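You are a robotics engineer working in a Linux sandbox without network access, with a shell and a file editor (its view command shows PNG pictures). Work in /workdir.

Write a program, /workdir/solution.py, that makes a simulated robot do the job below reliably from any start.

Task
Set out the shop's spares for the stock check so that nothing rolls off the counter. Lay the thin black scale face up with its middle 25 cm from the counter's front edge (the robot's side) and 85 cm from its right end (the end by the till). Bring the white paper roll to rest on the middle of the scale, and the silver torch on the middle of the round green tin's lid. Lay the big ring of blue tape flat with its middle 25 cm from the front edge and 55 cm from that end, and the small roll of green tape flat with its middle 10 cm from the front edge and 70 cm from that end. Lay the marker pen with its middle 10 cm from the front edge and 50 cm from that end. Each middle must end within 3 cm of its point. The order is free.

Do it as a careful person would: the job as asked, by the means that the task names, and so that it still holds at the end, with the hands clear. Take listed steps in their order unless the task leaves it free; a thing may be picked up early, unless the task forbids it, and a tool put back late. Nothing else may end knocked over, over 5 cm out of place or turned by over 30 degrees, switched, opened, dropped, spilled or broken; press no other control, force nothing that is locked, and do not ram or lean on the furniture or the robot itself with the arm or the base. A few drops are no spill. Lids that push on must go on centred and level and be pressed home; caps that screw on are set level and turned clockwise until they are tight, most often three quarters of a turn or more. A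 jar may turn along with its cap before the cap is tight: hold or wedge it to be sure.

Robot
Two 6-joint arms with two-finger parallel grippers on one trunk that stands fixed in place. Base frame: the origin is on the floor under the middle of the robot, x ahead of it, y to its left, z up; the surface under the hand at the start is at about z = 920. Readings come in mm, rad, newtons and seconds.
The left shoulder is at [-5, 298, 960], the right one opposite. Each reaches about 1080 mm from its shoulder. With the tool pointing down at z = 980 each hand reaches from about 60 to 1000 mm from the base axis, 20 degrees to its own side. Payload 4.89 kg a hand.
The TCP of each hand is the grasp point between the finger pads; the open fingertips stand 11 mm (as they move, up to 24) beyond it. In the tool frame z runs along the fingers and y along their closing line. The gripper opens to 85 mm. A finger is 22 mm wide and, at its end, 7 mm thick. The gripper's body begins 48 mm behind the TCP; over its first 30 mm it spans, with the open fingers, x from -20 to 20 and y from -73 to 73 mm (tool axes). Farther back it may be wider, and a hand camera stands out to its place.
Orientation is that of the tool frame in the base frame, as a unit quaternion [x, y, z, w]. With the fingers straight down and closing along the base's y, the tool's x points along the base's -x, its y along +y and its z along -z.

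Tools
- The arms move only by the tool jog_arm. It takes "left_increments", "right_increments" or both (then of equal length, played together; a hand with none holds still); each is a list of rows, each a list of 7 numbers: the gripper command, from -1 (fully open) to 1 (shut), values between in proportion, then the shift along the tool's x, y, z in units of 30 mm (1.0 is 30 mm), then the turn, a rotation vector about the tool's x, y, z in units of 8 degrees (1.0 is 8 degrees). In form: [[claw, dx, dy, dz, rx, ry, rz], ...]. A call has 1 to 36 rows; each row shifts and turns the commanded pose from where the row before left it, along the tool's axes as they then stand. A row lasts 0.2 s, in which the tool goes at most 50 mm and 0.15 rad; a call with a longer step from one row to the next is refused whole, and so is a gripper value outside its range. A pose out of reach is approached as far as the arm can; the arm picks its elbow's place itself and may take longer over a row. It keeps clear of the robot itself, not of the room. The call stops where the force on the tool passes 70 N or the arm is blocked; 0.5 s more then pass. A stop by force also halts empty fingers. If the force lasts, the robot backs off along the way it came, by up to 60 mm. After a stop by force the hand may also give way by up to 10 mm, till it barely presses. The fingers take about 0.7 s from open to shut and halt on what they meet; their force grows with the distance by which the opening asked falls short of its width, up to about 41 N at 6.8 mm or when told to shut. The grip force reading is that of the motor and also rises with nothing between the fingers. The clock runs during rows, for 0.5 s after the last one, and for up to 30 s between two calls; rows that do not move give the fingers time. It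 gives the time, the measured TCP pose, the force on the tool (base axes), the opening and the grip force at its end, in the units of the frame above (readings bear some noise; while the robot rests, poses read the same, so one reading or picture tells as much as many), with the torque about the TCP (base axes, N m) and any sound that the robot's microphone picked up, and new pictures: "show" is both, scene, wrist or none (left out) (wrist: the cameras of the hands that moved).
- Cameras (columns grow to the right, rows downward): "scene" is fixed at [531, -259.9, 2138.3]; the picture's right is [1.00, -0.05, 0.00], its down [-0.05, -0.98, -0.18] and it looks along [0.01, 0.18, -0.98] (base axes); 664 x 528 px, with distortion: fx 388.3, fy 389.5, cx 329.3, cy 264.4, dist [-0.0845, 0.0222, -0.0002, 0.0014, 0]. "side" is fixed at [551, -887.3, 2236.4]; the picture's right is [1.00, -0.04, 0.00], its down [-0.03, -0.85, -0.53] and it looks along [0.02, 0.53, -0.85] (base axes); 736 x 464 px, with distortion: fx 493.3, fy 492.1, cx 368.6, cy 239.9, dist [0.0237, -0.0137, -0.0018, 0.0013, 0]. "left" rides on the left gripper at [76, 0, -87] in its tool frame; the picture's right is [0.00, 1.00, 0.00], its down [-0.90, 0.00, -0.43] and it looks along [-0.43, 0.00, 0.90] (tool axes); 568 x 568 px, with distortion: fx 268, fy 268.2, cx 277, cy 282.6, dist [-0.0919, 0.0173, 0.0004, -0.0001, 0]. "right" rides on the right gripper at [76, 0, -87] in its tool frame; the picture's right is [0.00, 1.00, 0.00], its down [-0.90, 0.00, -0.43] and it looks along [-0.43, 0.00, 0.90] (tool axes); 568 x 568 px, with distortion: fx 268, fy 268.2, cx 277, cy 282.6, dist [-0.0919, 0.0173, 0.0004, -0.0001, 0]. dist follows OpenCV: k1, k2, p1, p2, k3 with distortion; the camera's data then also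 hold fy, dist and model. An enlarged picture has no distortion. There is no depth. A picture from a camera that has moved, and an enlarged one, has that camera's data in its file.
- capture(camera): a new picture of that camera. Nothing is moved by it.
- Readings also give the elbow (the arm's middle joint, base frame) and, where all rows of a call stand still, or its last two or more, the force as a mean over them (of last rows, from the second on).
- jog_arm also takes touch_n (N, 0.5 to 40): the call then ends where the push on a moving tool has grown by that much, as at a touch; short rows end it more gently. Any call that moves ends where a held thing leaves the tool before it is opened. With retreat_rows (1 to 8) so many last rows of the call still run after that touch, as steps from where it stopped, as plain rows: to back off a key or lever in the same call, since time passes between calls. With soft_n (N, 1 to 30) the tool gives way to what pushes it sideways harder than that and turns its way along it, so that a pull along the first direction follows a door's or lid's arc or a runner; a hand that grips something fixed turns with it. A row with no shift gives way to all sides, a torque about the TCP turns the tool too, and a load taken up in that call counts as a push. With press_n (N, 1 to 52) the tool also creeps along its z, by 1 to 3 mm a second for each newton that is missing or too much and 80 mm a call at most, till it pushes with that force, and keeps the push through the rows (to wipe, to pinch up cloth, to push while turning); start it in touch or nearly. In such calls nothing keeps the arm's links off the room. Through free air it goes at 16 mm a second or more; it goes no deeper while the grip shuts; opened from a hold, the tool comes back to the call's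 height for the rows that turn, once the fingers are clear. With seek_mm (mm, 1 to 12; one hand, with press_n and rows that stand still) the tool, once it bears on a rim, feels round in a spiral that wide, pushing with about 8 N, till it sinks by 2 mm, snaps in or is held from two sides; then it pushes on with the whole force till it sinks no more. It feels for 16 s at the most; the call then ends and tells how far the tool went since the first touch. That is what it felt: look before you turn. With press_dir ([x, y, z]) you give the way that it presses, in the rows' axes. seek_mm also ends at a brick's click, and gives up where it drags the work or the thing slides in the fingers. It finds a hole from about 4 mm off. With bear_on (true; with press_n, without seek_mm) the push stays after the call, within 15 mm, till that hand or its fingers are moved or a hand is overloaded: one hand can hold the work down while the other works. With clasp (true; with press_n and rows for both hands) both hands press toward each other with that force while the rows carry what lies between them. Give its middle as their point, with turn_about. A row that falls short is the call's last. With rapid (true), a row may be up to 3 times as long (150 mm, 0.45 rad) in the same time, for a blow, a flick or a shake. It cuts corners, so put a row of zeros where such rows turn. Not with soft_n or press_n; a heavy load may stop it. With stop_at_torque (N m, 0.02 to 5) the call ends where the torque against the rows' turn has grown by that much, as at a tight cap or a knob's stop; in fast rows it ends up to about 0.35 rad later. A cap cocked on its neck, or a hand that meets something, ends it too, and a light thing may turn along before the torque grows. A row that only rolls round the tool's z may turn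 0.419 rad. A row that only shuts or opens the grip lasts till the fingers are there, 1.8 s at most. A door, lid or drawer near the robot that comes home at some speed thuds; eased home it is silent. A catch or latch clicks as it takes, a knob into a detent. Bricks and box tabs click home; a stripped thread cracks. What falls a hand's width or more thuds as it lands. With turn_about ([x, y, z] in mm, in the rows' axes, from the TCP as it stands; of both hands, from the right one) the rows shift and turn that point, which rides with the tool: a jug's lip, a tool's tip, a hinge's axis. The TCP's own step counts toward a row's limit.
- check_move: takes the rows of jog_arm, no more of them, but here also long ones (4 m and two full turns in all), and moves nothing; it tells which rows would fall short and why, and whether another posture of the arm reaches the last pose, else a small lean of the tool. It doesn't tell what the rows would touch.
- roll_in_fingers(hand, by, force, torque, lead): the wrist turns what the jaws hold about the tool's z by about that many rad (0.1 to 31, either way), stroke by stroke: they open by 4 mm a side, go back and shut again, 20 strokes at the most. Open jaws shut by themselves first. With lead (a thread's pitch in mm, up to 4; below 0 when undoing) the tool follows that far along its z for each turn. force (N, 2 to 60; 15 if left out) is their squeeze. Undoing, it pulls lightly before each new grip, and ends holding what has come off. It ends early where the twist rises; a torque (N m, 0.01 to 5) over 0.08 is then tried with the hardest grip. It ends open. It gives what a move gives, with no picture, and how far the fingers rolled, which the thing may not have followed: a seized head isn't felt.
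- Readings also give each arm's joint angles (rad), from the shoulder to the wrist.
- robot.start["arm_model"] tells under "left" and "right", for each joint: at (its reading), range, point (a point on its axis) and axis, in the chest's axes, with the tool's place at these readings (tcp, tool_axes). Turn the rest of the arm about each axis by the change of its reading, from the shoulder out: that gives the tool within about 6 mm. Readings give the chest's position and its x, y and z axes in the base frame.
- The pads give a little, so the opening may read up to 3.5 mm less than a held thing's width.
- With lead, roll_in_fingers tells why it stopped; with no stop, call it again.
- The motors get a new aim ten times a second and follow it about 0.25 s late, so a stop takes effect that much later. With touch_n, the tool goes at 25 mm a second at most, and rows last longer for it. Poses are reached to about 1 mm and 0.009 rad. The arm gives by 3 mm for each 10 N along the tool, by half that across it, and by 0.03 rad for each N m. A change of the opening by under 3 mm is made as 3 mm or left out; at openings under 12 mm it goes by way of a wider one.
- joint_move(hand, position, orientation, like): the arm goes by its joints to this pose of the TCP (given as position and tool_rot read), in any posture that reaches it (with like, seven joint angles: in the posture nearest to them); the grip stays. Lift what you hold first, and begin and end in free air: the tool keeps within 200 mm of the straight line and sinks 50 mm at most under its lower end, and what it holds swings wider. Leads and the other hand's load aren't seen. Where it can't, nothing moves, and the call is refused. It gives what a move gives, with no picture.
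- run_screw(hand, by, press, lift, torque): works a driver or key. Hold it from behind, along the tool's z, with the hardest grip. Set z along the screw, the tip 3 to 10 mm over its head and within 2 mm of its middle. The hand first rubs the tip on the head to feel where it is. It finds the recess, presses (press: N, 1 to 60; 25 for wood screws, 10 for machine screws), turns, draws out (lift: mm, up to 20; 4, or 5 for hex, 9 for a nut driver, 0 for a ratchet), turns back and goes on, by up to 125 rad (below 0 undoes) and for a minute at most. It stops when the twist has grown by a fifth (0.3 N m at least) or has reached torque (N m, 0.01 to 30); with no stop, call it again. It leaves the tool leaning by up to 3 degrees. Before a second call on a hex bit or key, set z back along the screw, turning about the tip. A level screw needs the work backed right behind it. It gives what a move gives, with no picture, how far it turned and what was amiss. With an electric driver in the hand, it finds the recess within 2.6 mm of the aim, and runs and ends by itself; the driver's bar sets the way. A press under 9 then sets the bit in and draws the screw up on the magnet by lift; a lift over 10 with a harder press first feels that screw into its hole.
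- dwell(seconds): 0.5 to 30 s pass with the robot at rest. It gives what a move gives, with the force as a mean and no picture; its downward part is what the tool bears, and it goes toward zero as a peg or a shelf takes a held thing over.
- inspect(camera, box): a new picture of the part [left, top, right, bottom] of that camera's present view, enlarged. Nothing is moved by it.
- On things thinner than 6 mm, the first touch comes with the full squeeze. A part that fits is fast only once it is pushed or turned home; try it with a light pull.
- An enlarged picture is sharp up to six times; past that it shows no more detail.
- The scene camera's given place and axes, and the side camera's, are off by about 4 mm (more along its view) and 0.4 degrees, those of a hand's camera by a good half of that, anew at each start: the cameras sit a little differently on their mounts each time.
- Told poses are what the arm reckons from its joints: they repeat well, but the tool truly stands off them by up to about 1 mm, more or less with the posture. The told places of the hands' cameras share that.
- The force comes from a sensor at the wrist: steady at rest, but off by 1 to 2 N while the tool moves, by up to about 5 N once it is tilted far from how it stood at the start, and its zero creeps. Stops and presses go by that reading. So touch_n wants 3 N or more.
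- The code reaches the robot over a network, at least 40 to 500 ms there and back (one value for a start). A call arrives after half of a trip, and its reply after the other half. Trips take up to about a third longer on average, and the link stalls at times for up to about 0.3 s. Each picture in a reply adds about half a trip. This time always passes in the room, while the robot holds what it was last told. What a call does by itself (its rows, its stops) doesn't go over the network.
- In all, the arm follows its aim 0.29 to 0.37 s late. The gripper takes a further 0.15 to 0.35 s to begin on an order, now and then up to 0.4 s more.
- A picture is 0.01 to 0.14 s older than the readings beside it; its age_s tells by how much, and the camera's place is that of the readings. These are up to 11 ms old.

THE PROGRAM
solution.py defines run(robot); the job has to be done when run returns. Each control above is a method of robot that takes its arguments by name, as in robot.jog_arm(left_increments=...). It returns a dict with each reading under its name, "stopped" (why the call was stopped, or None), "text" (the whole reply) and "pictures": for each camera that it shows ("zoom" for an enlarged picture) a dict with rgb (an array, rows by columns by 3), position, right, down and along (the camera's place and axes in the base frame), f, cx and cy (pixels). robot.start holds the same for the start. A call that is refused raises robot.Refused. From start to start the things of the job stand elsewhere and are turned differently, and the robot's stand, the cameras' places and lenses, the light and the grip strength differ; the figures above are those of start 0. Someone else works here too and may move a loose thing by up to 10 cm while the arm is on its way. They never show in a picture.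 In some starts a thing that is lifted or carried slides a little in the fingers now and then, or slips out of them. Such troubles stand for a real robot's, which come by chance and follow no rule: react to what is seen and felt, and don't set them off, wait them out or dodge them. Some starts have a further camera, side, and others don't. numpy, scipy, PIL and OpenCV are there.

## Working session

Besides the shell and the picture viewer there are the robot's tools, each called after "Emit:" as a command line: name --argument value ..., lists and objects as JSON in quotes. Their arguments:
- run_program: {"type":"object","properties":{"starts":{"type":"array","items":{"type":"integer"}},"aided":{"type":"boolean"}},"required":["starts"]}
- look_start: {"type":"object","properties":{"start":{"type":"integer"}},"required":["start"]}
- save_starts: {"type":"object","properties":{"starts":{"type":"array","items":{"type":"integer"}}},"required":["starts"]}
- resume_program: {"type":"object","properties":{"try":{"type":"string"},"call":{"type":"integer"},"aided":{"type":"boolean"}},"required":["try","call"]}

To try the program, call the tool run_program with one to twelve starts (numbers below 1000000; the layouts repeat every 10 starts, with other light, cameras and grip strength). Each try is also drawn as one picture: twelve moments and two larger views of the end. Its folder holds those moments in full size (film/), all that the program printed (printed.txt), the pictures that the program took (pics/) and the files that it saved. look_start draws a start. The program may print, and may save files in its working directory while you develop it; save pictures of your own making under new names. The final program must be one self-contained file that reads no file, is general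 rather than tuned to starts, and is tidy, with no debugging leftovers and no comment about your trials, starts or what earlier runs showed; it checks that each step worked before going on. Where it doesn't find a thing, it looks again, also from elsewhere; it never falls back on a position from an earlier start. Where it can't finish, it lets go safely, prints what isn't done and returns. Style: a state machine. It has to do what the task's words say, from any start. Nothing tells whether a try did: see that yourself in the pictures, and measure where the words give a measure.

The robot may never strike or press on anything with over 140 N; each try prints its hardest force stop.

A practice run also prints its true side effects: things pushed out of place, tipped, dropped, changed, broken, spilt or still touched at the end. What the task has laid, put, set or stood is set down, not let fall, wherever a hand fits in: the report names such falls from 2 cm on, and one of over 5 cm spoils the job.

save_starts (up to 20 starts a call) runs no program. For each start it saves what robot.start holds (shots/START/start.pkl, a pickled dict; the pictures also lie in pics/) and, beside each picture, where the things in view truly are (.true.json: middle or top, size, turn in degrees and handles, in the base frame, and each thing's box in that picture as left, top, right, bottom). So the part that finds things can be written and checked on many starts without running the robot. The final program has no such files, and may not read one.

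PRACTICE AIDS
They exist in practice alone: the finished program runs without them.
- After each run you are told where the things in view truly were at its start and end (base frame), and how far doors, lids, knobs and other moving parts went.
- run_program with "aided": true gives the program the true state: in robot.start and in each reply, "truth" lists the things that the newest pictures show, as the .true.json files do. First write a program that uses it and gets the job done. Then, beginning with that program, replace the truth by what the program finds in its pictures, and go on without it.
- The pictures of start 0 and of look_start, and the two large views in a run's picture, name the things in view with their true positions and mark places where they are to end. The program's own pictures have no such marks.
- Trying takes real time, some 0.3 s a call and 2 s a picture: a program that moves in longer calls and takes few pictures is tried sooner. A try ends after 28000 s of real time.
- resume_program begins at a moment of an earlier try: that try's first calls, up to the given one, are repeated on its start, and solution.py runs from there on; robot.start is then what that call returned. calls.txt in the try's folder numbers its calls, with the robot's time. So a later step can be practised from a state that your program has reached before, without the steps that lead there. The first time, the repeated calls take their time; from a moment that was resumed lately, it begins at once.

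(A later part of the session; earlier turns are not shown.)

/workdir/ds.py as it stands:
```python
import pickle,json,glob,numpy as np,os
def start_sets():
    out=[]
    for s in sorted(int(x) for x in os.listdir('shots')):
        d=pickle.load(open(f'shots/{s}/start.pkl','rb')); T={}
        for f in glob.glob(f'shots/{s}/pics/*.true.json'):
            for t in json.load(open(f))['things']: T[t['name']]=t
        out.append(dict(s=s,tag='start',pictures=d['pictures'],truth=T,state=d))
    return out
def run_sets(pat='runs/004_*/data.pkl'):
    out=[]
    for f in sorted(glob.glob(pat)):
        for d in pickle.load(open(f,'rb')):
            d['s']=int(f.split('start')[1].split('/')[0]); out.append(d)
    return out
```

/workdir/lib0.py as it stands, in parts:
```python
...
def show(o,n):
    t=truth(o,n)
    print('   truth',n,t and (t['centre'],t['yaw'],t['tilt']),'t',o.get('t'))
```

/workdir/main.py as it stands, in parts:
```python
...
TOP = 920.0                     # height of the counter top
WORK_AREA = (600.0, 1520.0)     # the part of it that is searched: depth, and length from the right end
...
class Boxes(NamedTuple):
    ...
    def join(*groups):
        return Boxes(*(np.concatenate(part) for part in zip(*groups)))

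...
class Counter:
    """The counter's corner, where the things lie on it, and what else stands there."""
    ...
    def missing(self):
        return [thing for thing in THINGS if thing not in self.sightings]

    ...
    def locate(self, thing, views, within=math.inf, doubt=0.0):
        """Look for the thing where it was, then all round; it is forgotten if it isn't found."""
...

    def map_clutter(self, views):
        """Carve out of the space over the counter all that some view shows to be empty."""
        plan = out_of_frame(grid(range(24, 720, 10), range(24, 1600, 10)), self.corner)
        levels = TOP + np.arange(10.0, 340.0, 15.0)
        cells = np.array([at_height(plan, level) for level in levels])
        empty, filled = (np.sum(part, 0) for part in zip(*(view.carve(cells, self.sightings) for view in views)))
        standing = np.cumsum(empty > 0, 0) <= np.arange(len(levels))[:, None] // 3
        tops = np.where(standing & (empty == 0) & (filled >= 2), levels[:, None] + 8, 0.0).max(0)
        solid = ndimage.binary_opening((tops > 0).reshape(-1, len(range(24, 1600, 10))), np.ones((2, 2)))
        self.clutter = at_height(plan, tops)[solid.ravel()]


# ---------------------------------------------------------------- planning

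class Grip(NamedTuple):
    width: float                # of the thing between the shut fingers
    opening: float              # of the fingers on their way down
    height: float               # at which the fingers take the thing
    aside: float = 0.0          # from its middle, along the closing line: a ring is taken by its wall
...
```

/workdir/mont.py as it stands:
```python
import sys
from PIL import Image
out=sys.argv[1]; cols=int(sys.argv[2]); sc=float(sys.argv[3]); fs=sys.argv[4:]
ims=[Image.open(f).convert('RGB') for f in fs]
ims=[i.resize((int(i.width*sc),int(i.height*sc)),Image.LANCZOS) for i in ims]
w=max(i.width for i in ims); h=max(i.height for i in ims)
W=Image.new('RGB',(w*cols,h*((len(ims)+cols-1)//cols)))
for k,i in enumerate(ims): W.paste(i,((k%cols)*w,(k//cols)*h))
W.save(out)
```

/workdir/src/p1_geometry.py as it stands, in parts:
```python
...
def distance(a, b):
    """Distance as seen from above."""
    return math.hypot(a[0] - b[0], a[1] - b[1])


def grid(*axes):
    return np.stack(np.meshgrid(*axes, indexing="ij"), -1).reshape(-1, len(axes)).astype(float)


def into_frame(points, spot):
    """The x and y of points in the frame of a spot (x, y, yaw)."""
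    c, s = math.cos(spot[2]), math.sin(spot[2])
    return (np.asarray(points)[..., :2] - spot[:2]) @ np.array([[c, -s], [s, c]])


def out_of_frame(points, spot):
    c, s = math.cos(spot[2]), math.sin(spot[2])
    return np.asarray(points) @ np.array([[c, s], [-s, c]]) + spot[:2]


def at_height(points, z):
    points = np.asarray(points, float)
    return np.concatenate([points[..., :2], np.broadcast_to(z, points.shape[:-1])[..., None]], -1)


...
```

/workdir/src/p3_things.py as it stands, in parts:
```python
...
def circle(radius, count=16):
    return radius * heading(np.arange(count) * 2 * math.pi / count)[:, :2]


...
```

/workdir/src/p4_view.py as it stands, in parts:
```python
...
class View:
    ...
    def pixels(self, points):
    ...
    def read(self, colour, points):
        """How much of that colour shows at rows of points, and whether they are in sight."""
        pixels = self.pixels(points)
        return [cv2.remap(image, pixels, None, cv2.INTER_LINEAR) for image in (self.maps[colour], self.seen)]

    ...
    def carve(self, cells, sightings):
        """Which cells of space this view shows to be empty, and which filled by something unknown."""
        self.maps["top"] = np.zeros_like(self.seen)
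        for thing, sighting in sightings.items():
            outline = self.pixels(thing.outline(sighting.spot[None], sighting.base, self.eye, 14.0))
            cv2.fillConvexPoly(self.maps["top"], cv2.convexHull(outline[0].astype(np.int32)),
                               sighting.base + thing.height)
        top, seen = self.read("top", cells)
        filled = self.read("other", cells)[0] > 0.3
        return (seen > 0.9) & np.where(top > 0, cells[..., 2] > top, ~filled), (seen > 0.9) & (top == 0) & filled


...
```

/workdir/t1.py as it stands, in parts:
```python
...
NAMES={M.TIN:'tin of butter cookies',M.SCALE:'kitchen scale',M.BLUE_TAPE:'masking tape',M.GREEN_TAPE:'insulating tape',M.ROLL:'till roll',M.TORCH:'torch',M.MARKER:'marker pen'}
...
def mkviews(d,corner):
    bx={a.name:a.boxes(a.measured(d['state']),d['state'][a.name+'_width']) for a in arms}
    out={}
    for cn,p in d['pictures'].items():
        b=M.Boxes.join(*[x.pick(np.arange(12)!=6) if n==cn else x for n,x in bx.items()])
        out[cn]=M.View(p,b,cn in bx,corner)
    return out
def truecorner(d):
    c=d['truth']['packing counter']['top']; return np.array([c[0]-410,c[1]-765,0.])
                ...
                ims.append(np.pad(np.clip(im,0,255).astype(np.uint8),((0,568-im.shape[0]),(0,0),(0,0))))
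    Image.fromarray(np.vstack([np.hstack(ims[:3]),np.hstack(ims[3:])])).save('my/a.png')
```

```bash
        self.counter.sightings[thing] = target
        self.let_go()
        self.hover(arm, thing, pose.axes)
        self.see(thing, arm)
        return State.SURVEY

    def recover(self):
        """Take a thing that is still held back to where it was, or else get the hand clear."""
        if self.holding() and self.step.target is not self.origin:
            self.step = self.step._replace(target=self.origin)
            return State.CARRY
        self.clear_hand()
        return State.SURVEY if self.overview else State.FIND_COUNTER

    def finish(self):
        try:
            self.clear_hand()
        except (Setback, self.robot.Refused) as trouble:
            print(f"The hand may not be clear: {trouble}")
        undone = [thing for thing in self.ORDER if not self.counter.placed(thing)]
        for thing in undone:
            reason = "is not on its point" if thing in self.counter.sightings else "was not found"
            print(f"Not done: the {thing.name} {reason}.")
        if not undone:
            print("Done: all six things were seen on their points.")

    # ---- parts of states

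    def travel(self, arm, pose):
        pose = arm.within_reach(pose)
        if np.linalg.norm(arm.pose.at - pose.at) > 5:
            self.body.follow(arm, route(arm, pose, self.counter.pillars()))

    def stand_over(self, deeper, along, height=460.0):
        """Bring both hands high over the counter, from where their cameras see all of it."""
        for arm, length in zip(self.body.arms, (1150, 420)):
            at = at_height(self.counter.point(100 + deeper, length + along), TOP + height)
            self.travel(arm, Pose(at, self.OVERVIEW))

    def hover(self, arm, thing, axes):
        """Bring the hand over the thing, from where its camera sees all of it."""
        sighting = self.counter.sightings[thing]
        pose = Pose(at_height(sighting.spot, sighting.base + thing.height), axes).backed(100 + 0.6 * thing.radius)
        pose = arm.within_reach(pose)
        self.travel(arm, pose.shifted(arm.boxes(pose, OPEN).rise(self.counter.pillars(), 30.0) * UP))

    def see(self, thing, arm):
        views = self.body.look([arm.name], self.counter.corner)
        stand = self.counter.sightings[thing].stand
        return all(self.counter.locate(each, views, within=150) for each in filter(None, (stand, thing)))

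    def see_unmoved(self, thing, arm, planned):
        if not self.see(thing, arm):
            raise Setback(f"the {thing.name} is not where it was")
        x, y, yaw = self.counter.sightings[thing].spot - planned.spot
        if math.hypot(x, y) > 18 or abs(wrap(yaw)) > 0.2:
            raise Setback(f"the {thing.name} lies {math.hypot(x, y):.0f} mm from where it was")

    def holding(self):
        step = self.step
        return step is not None and step.arm.opening == 0 and abs(step.arm.width - GRIPS[step.thing].width) < 6

    def load(self):
        """The box of the held thing in the tool frame."""
        thing, _, hold, *_ = self.step
        middle = (thing.height / 2 * UP - hold.at) @ hold.axes
        return Boxes(middle[None], hold.axes.T[None], thing.size[None] / 2)

    def let_go(self):
        """Ease the grip first, so that a round thing comes to rest between the fingers."""
        arm = self.step.arm
        self.body.set_fingers(arm, arm.width + 5)
        self.body.set_fingers(arm, max(GRIPS[self.step.thing].opening, arm.width))
        self.body.move(arm, arm.within_reach(arm.pose.backed(ABOVE)), pace=12.0)

    def clear_hand(self):
        """Set down by touch what the fingers still hold, and lift the hand straight up."""
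        if self.step is None:
            return
        arm = self.step.arm
        if arm.opening == 0 and arm.width > 5:
            if self.holding():
                self.body.feel(arm, Pose(at_height(arm.pose.at, TOP), arm.pose.axes), 3.0, pace=2.0)
            self.let_go()
        if arm.pose.at[2] < TOP + 180:
            self.body.move(arm, arm.within_reach(Pose(at_height(arm.pose.at, TOP + 200), arm.pose.axes)))
        self.step = None


def run(robot):
    Job(robot).run()
E
python - <<'E'
p='/workdir/src/p6_plans.py'; s=open(p).read()
s=s.replace('''ABOVE = 70.0 ''','''CARRY_HEIGHT = 16.0             # of a carried thing over what is under it
ABOVE = 70.0 ''')
open(p,'w').write(s)
p='/workdir/src/p2_arm.py'; s=open(p).read()
i=s.index('    def reaches(self, pose)'); j=s.index('    def within_reach')
s=s[:i]+'''    def twist(self, pose):
        hinge = heading(self.bearing(pose) + math.pi / 2)
        return math.atan2(hinge @ pose.axes[:, 0], hinge @ pose.axes[:, 1])

    def reaches(self, pose):
        return 0.35 < self.stretch(pose) < self.MOST_STRETCH and abs(self.twist(pose)) < self.MOST_TWIST

'''+s[j:]
s=s.replace('''            if self.stretch(leaned) < self.MOST_STRETCH - 0.008:''','''            if self.stretch(leaned) < self.MOST_STRETCH:''')
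open(p,'w').write(s)
E
cat src/p[1-9]*.py > main.py && python -c "import main" && wc -l main.py
```

```text
1256 main.py
```

```bash
cd /workdir && sed -i 's/a.boxes(a.measured(d\[.state.\]),/a.boxes((a.read(d["state"]),a.pose)[1],/' t1.py && cat > t5.py <<'E'
from t1 import *
import sys
np.set_printoptions(precision=2,suppress=True,linewidth=200)
sets=[d for d in run_sets() if d['tag']=='over']
ims=[]; store={}
for d in sets:
    c=truecorner(d); V=list(mkviews(d,c).values())
    C=M.Counter(c); t=time.time()
    for th in M.THINGS: C.locate(th,V)
    t1=time.time(); C.map_clutter(V); t2=time.time()
    print(d['s'],[x.name for x in C.missing()],[round(M.distance(C.sightings[th].spot,d['truth'][n]['centre'])) for th,n in NAMES.items()],round(t1-t,1),round(t2-t1,1),len(C.clutter))
    store[d['s']]=(c,{th.name:s.spot for th,s in C.sightings.items()},C.clutter)
    P=M.at_height(M.out_of_frame(M.grid(range(750,-50,-2),range(1600,-50,-2)),c),920.).reshape(400,825,3)
    v=[x for x in V if not x.on_hand][0]; im=cv2.remap(d['pictures']['scene']['rgb'],v.pixels(P),None,cv2.INTER_LINEAR)
    for p in C.clutter:
        q=M.into_frame(p,c); h=(p[2]-920)/300
        col=cv2.applyColorMap(np.uint8([[min(h,1)*255]]),cv2.COLORMAP_JET)[0,0][::-1]
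        cv2.circle(im,(int((1600-q[1])/2),int((750-q[0])/2)),2,tuple(int(k) for k in col),-1)
    cv2.putText(im,str(d['s']),(5,25),0,0.9,(255,255,0),2)
    ims.append(im)
pickle.dump(store,open('my/store.pkl','wb'))
Image.fromarray(np.vstack([np.hstack(ims[i:i+2]) for i in range(0,10,2)])).save('my/a.png')
E
python t5.py
```

```text
20 [] [2, 1, 3, 1, 4, 1, 3] 8.4 0.2 668
21 [] [6, 1, 2, 2, 4, 5, 3] 6.8 0.1 761
22 [] [4, 3, 2, 3, 1, 3, 4] 5.5 0.1 765
23 [] [5, 6, 5, 3, 3, 0, 5] 6.3 0.1 713
24 [] [2, 5, 5, 3, 4, 3, 6] 5.8 0.1 671
25 [] [2, 2, 3, 2, 1, 3, 2] 6.1 0.1 579
26 [] [6, 3, 2, 3, 3, 5, 3] 6.0 0.1 355
27 [] [5, 1, 1, 2, 4, 5, 2] 5.6 0.1 467
28 [] [2, 4, 1, 1, 1, 2, 1] 6.2 0.1 606
29 [] [8, 3, 7, 6, 4, 7, 9] 5.6 0.1 461
```

View /workdir/my/a.png

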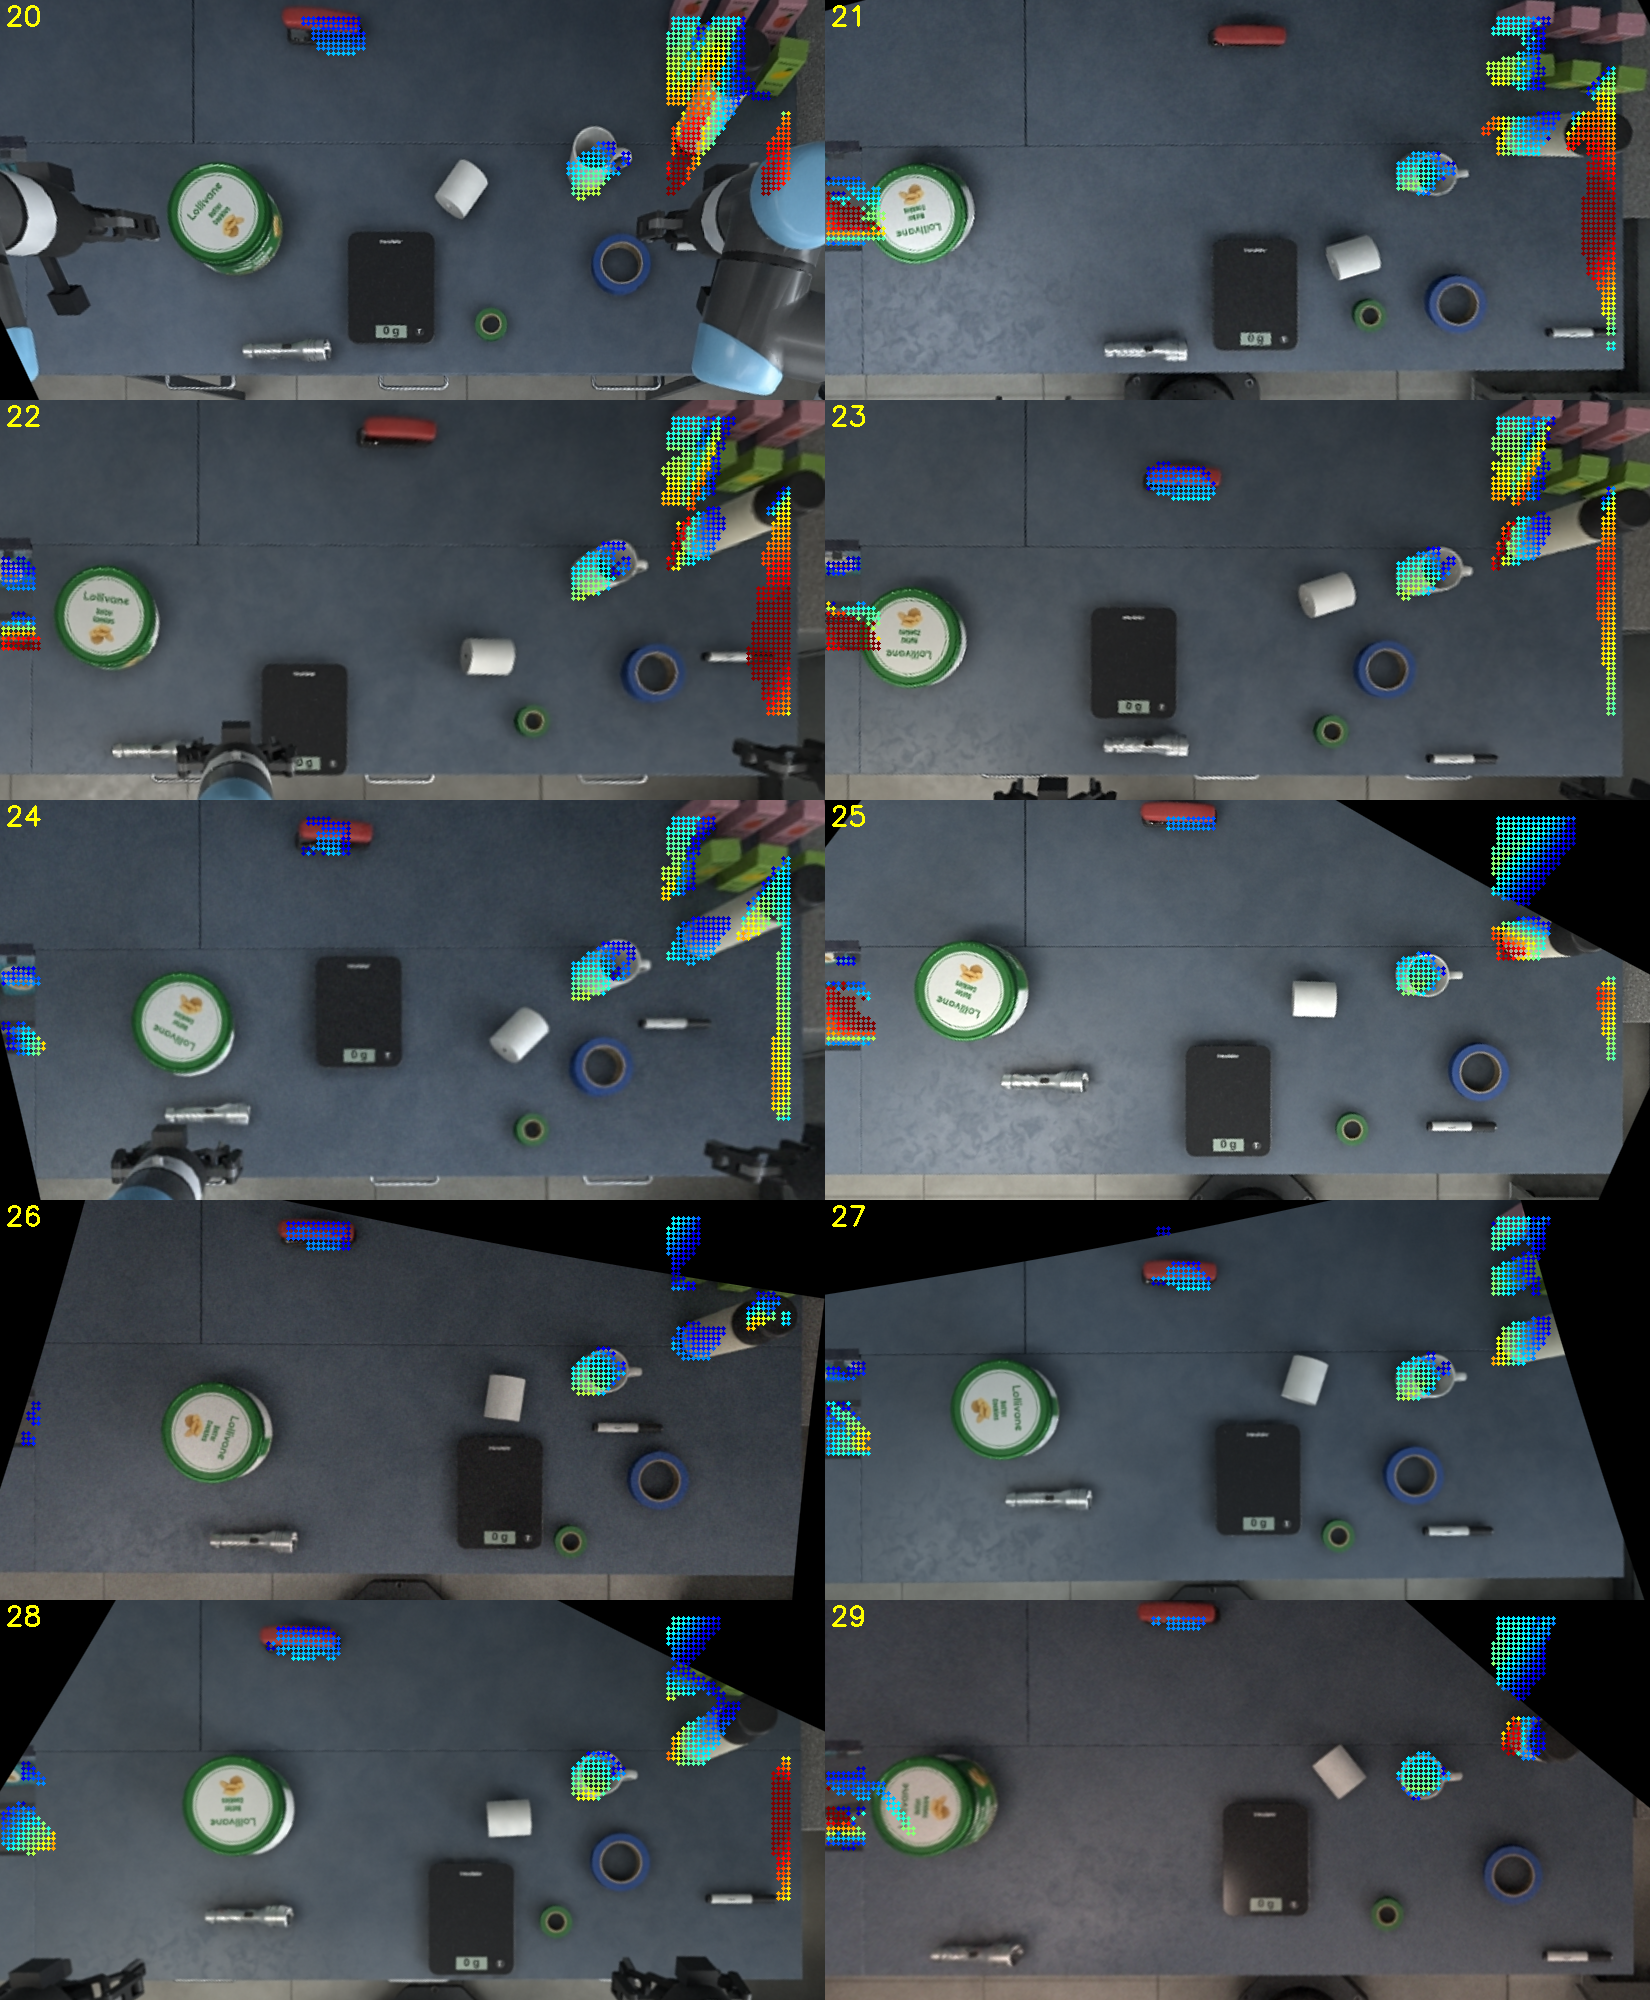

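```bash
cd /workdir && python - <<'E'
p='/workdir/src/p5_counter.py'; s=open(p).read()
i=s.index('    def map_clutter')
s=s[:i]+'''    def map_clutter(self, views):
        """Carve out of the space over the counter all that some view shows to be empty; what is
        left counts if it rests on a foot that two views show."""
        depths, lengths = np.arange(24, WORK_AREA[0] + 100, 10), np.arange(24, WORK_AREA[1] - 30, 10)
        plan, levels = out_of_frame(grid(depths, lengths), self.corner), TOP + np.arange(8.0, 340.0, 15.0)
        cells = np.array([at_height(plan, level) for level in levels])
        empty, filled = (np.sum(part, 0) for part in zip(*(view.carve(cells, self.sightings) for view in views)))
        feet = ((empty[0] == 0) & (filled[0] >= 2)).reshape(len(depths), len(lengths))
        feet = ndimage.binary_opening(ndimage.binary_fill_holes(feet), np.ones((2, 2)))
        standing = np.cumsum(empty > 0, 0) <= np.arange(len(levels))[:, None] // 3
        tops = np.where(standing & (empty == 0) & (filled > 0), levels[:, None], TOP).max(0) + 8
        blobs, count = ndimage.label(feet)
        for blob in (blobs.ravel() == number + 1 for number in range(count)):
            tops[blob] = np.percentile(tops[blob], 65)
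        self.clutter = at_height(plan, tops)[feet.ravel()]


'''
open(p,'w').write(s)
p='/workdir/src/p4_view.py'; s=open(p).read()
s=s.replace('''        filled = self.read("other", cells)[0] > 0.3
''','''        filled = (self.read("other", cells)[0] > 0.3) | (np.abs(self.read("light", cells)[0]) > 0.55)
''')
open(p,'w').write(s)
E
cat src/p[1-9]*.py > main.py; cat >> t5.py <<'E'
for s,(c,S,cl) in store.items():
    q=M.into_frame(cl,c); out=[]
    for z in np.unique(cl[:,2]):
        m=cl[:,2]==z; out.append(f'[{q[m,0].min():.0f}-{q[m,0].max():.0f},{q[m,1].min():.0f}-{q[m,1].max():.0f}] h{z-920:.0f}')
    print(s,' '.join(out))
E
python t5.py | tail -10; python mont.py my/a.png 1 0.7 my/a.png
```

```text
20 [654-694,874-1004] h76 [364-474,344-454] h121 [434-694,64-254] h346
21 [364-444,344-454] h121 [564-614,24-74] h196 [574-694,164-254] h316 [444-524,134-244] h346
22 [664-674,874-884] h102 [364-464,334-454] h121 [564-574,24-34] h256 [434-694,144-254] h346
23 [564-624,824-954] h76 [364-454,344-454] h136 [434-694,154-254] h346
24 [654-694,904-994] h76 [364-464,334-454] h121 [524-634,24-104] h166 [574-694,184-264] h286 [434-514,144-244] h301
25 [364-444,364-454] h121 [544-694,104-254] h196 [434-514,154-244] h271
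26 [654-694,894-1024] h91 [364-454,354-454] h121 [544-694,44-254] h166 [434-514,154-244] h346
27 [684-694,914-934] h16 [584-634,834-954] h78 [364-514,154-454] h136 [564-694,164-254] h181
28 [644-694,924-1064] h76 [364-444,364-454] h136 [434-694,124-254] h211
29 [354-444,364-454] h121 [554-694,154-254] h194 [434-514,164-234] h316
```

View /workdir/my/a.png

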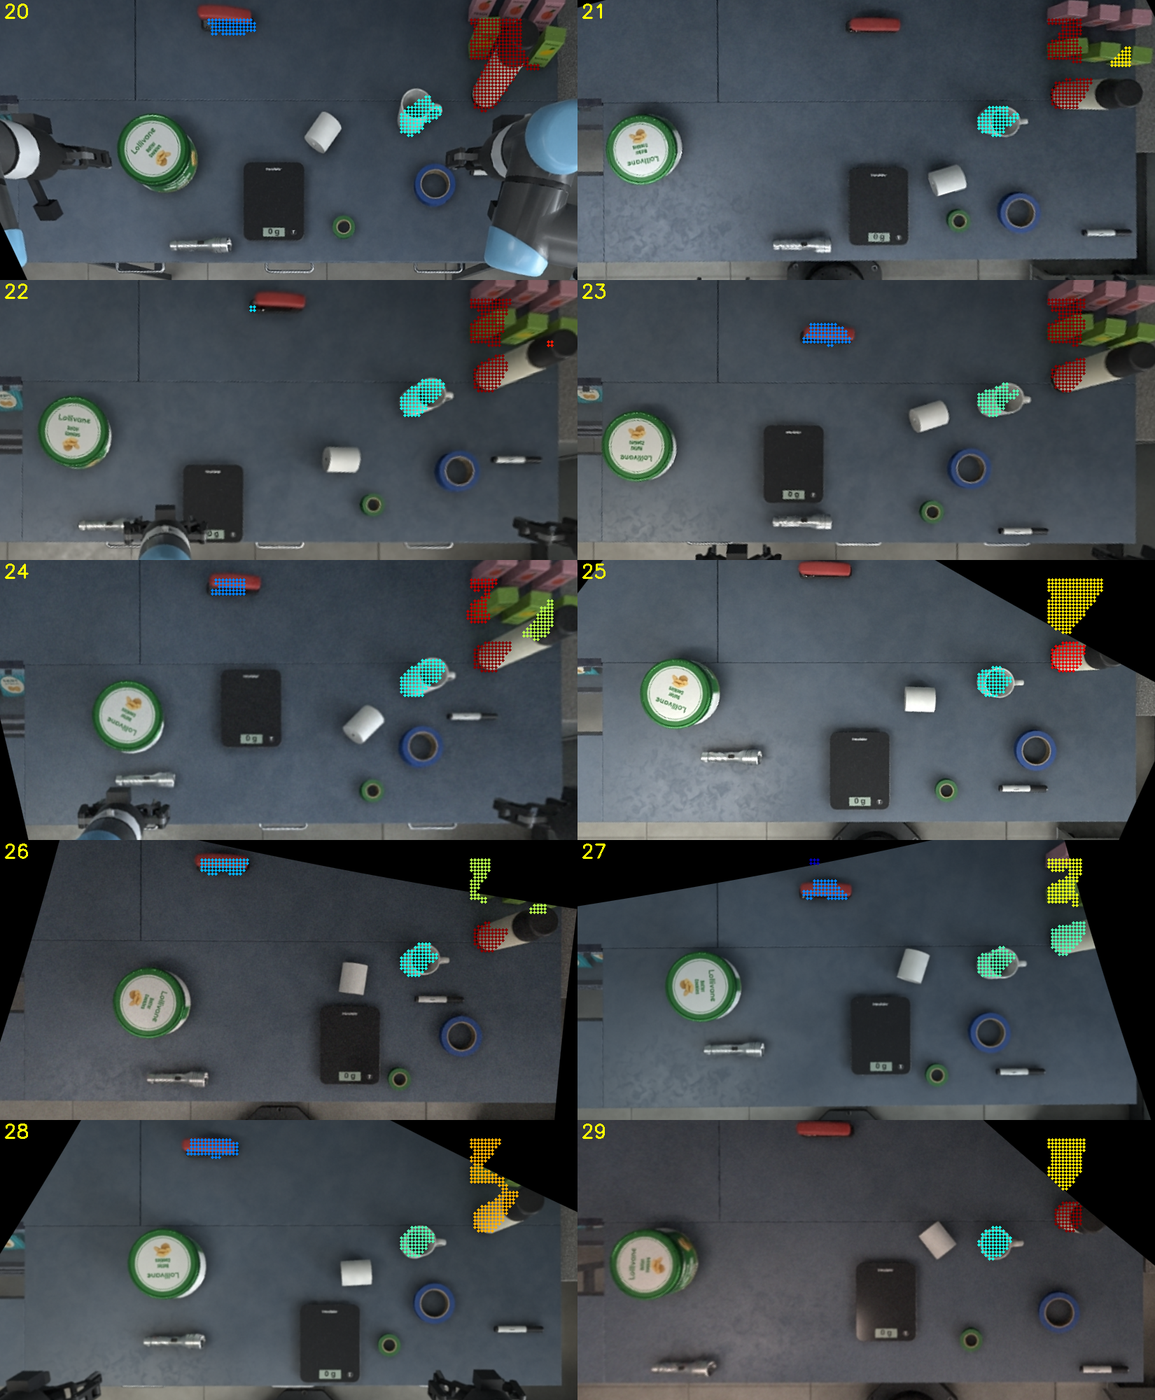

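```bash
cd /workdir && cat > t6.py <<'E'
from t1 import *
ims=[]
for d in run_sets():
    if d['tag']!='over' or d['s'] not in (27,28): continue
    c=truecorner(d); V=mkviews(d,c); row=[]
    for cn,v in V.items():
        im=d['pictures'][cn]['rgb'].astype(float).copy()
        f=(v.maps['other']>0.3)|(np.abs(v.maps['light'])>0.55)
        im[...,1]+=f*70; im[...,0]+=(1-v.seen)*80; im=np.clip(im,0,255).astype(np.uint8)
        P=M.at_height(np.tile(M.out_of_frame([470,210],c),(18,1)),920+np.arange(18)*15.)
        for p in v.pixels(P): cv2.circle(im,(int(p[0]),int(p[1])),1,(255,0,0),-1)
        row.append(np.pad(im,((0,568-im.shape[0]),(0,0),(0,0))))
    ims.append(np.hstack(row))
w=max(i.shape[1] for i in ims)
Image.fromarray(np.vstack([np.pad(i,((0,0),(0,w-i.shape[1]),(0,0))) for i in ims])).save('my/a.png')
E
python t6.py
```

```text
(no output)
```

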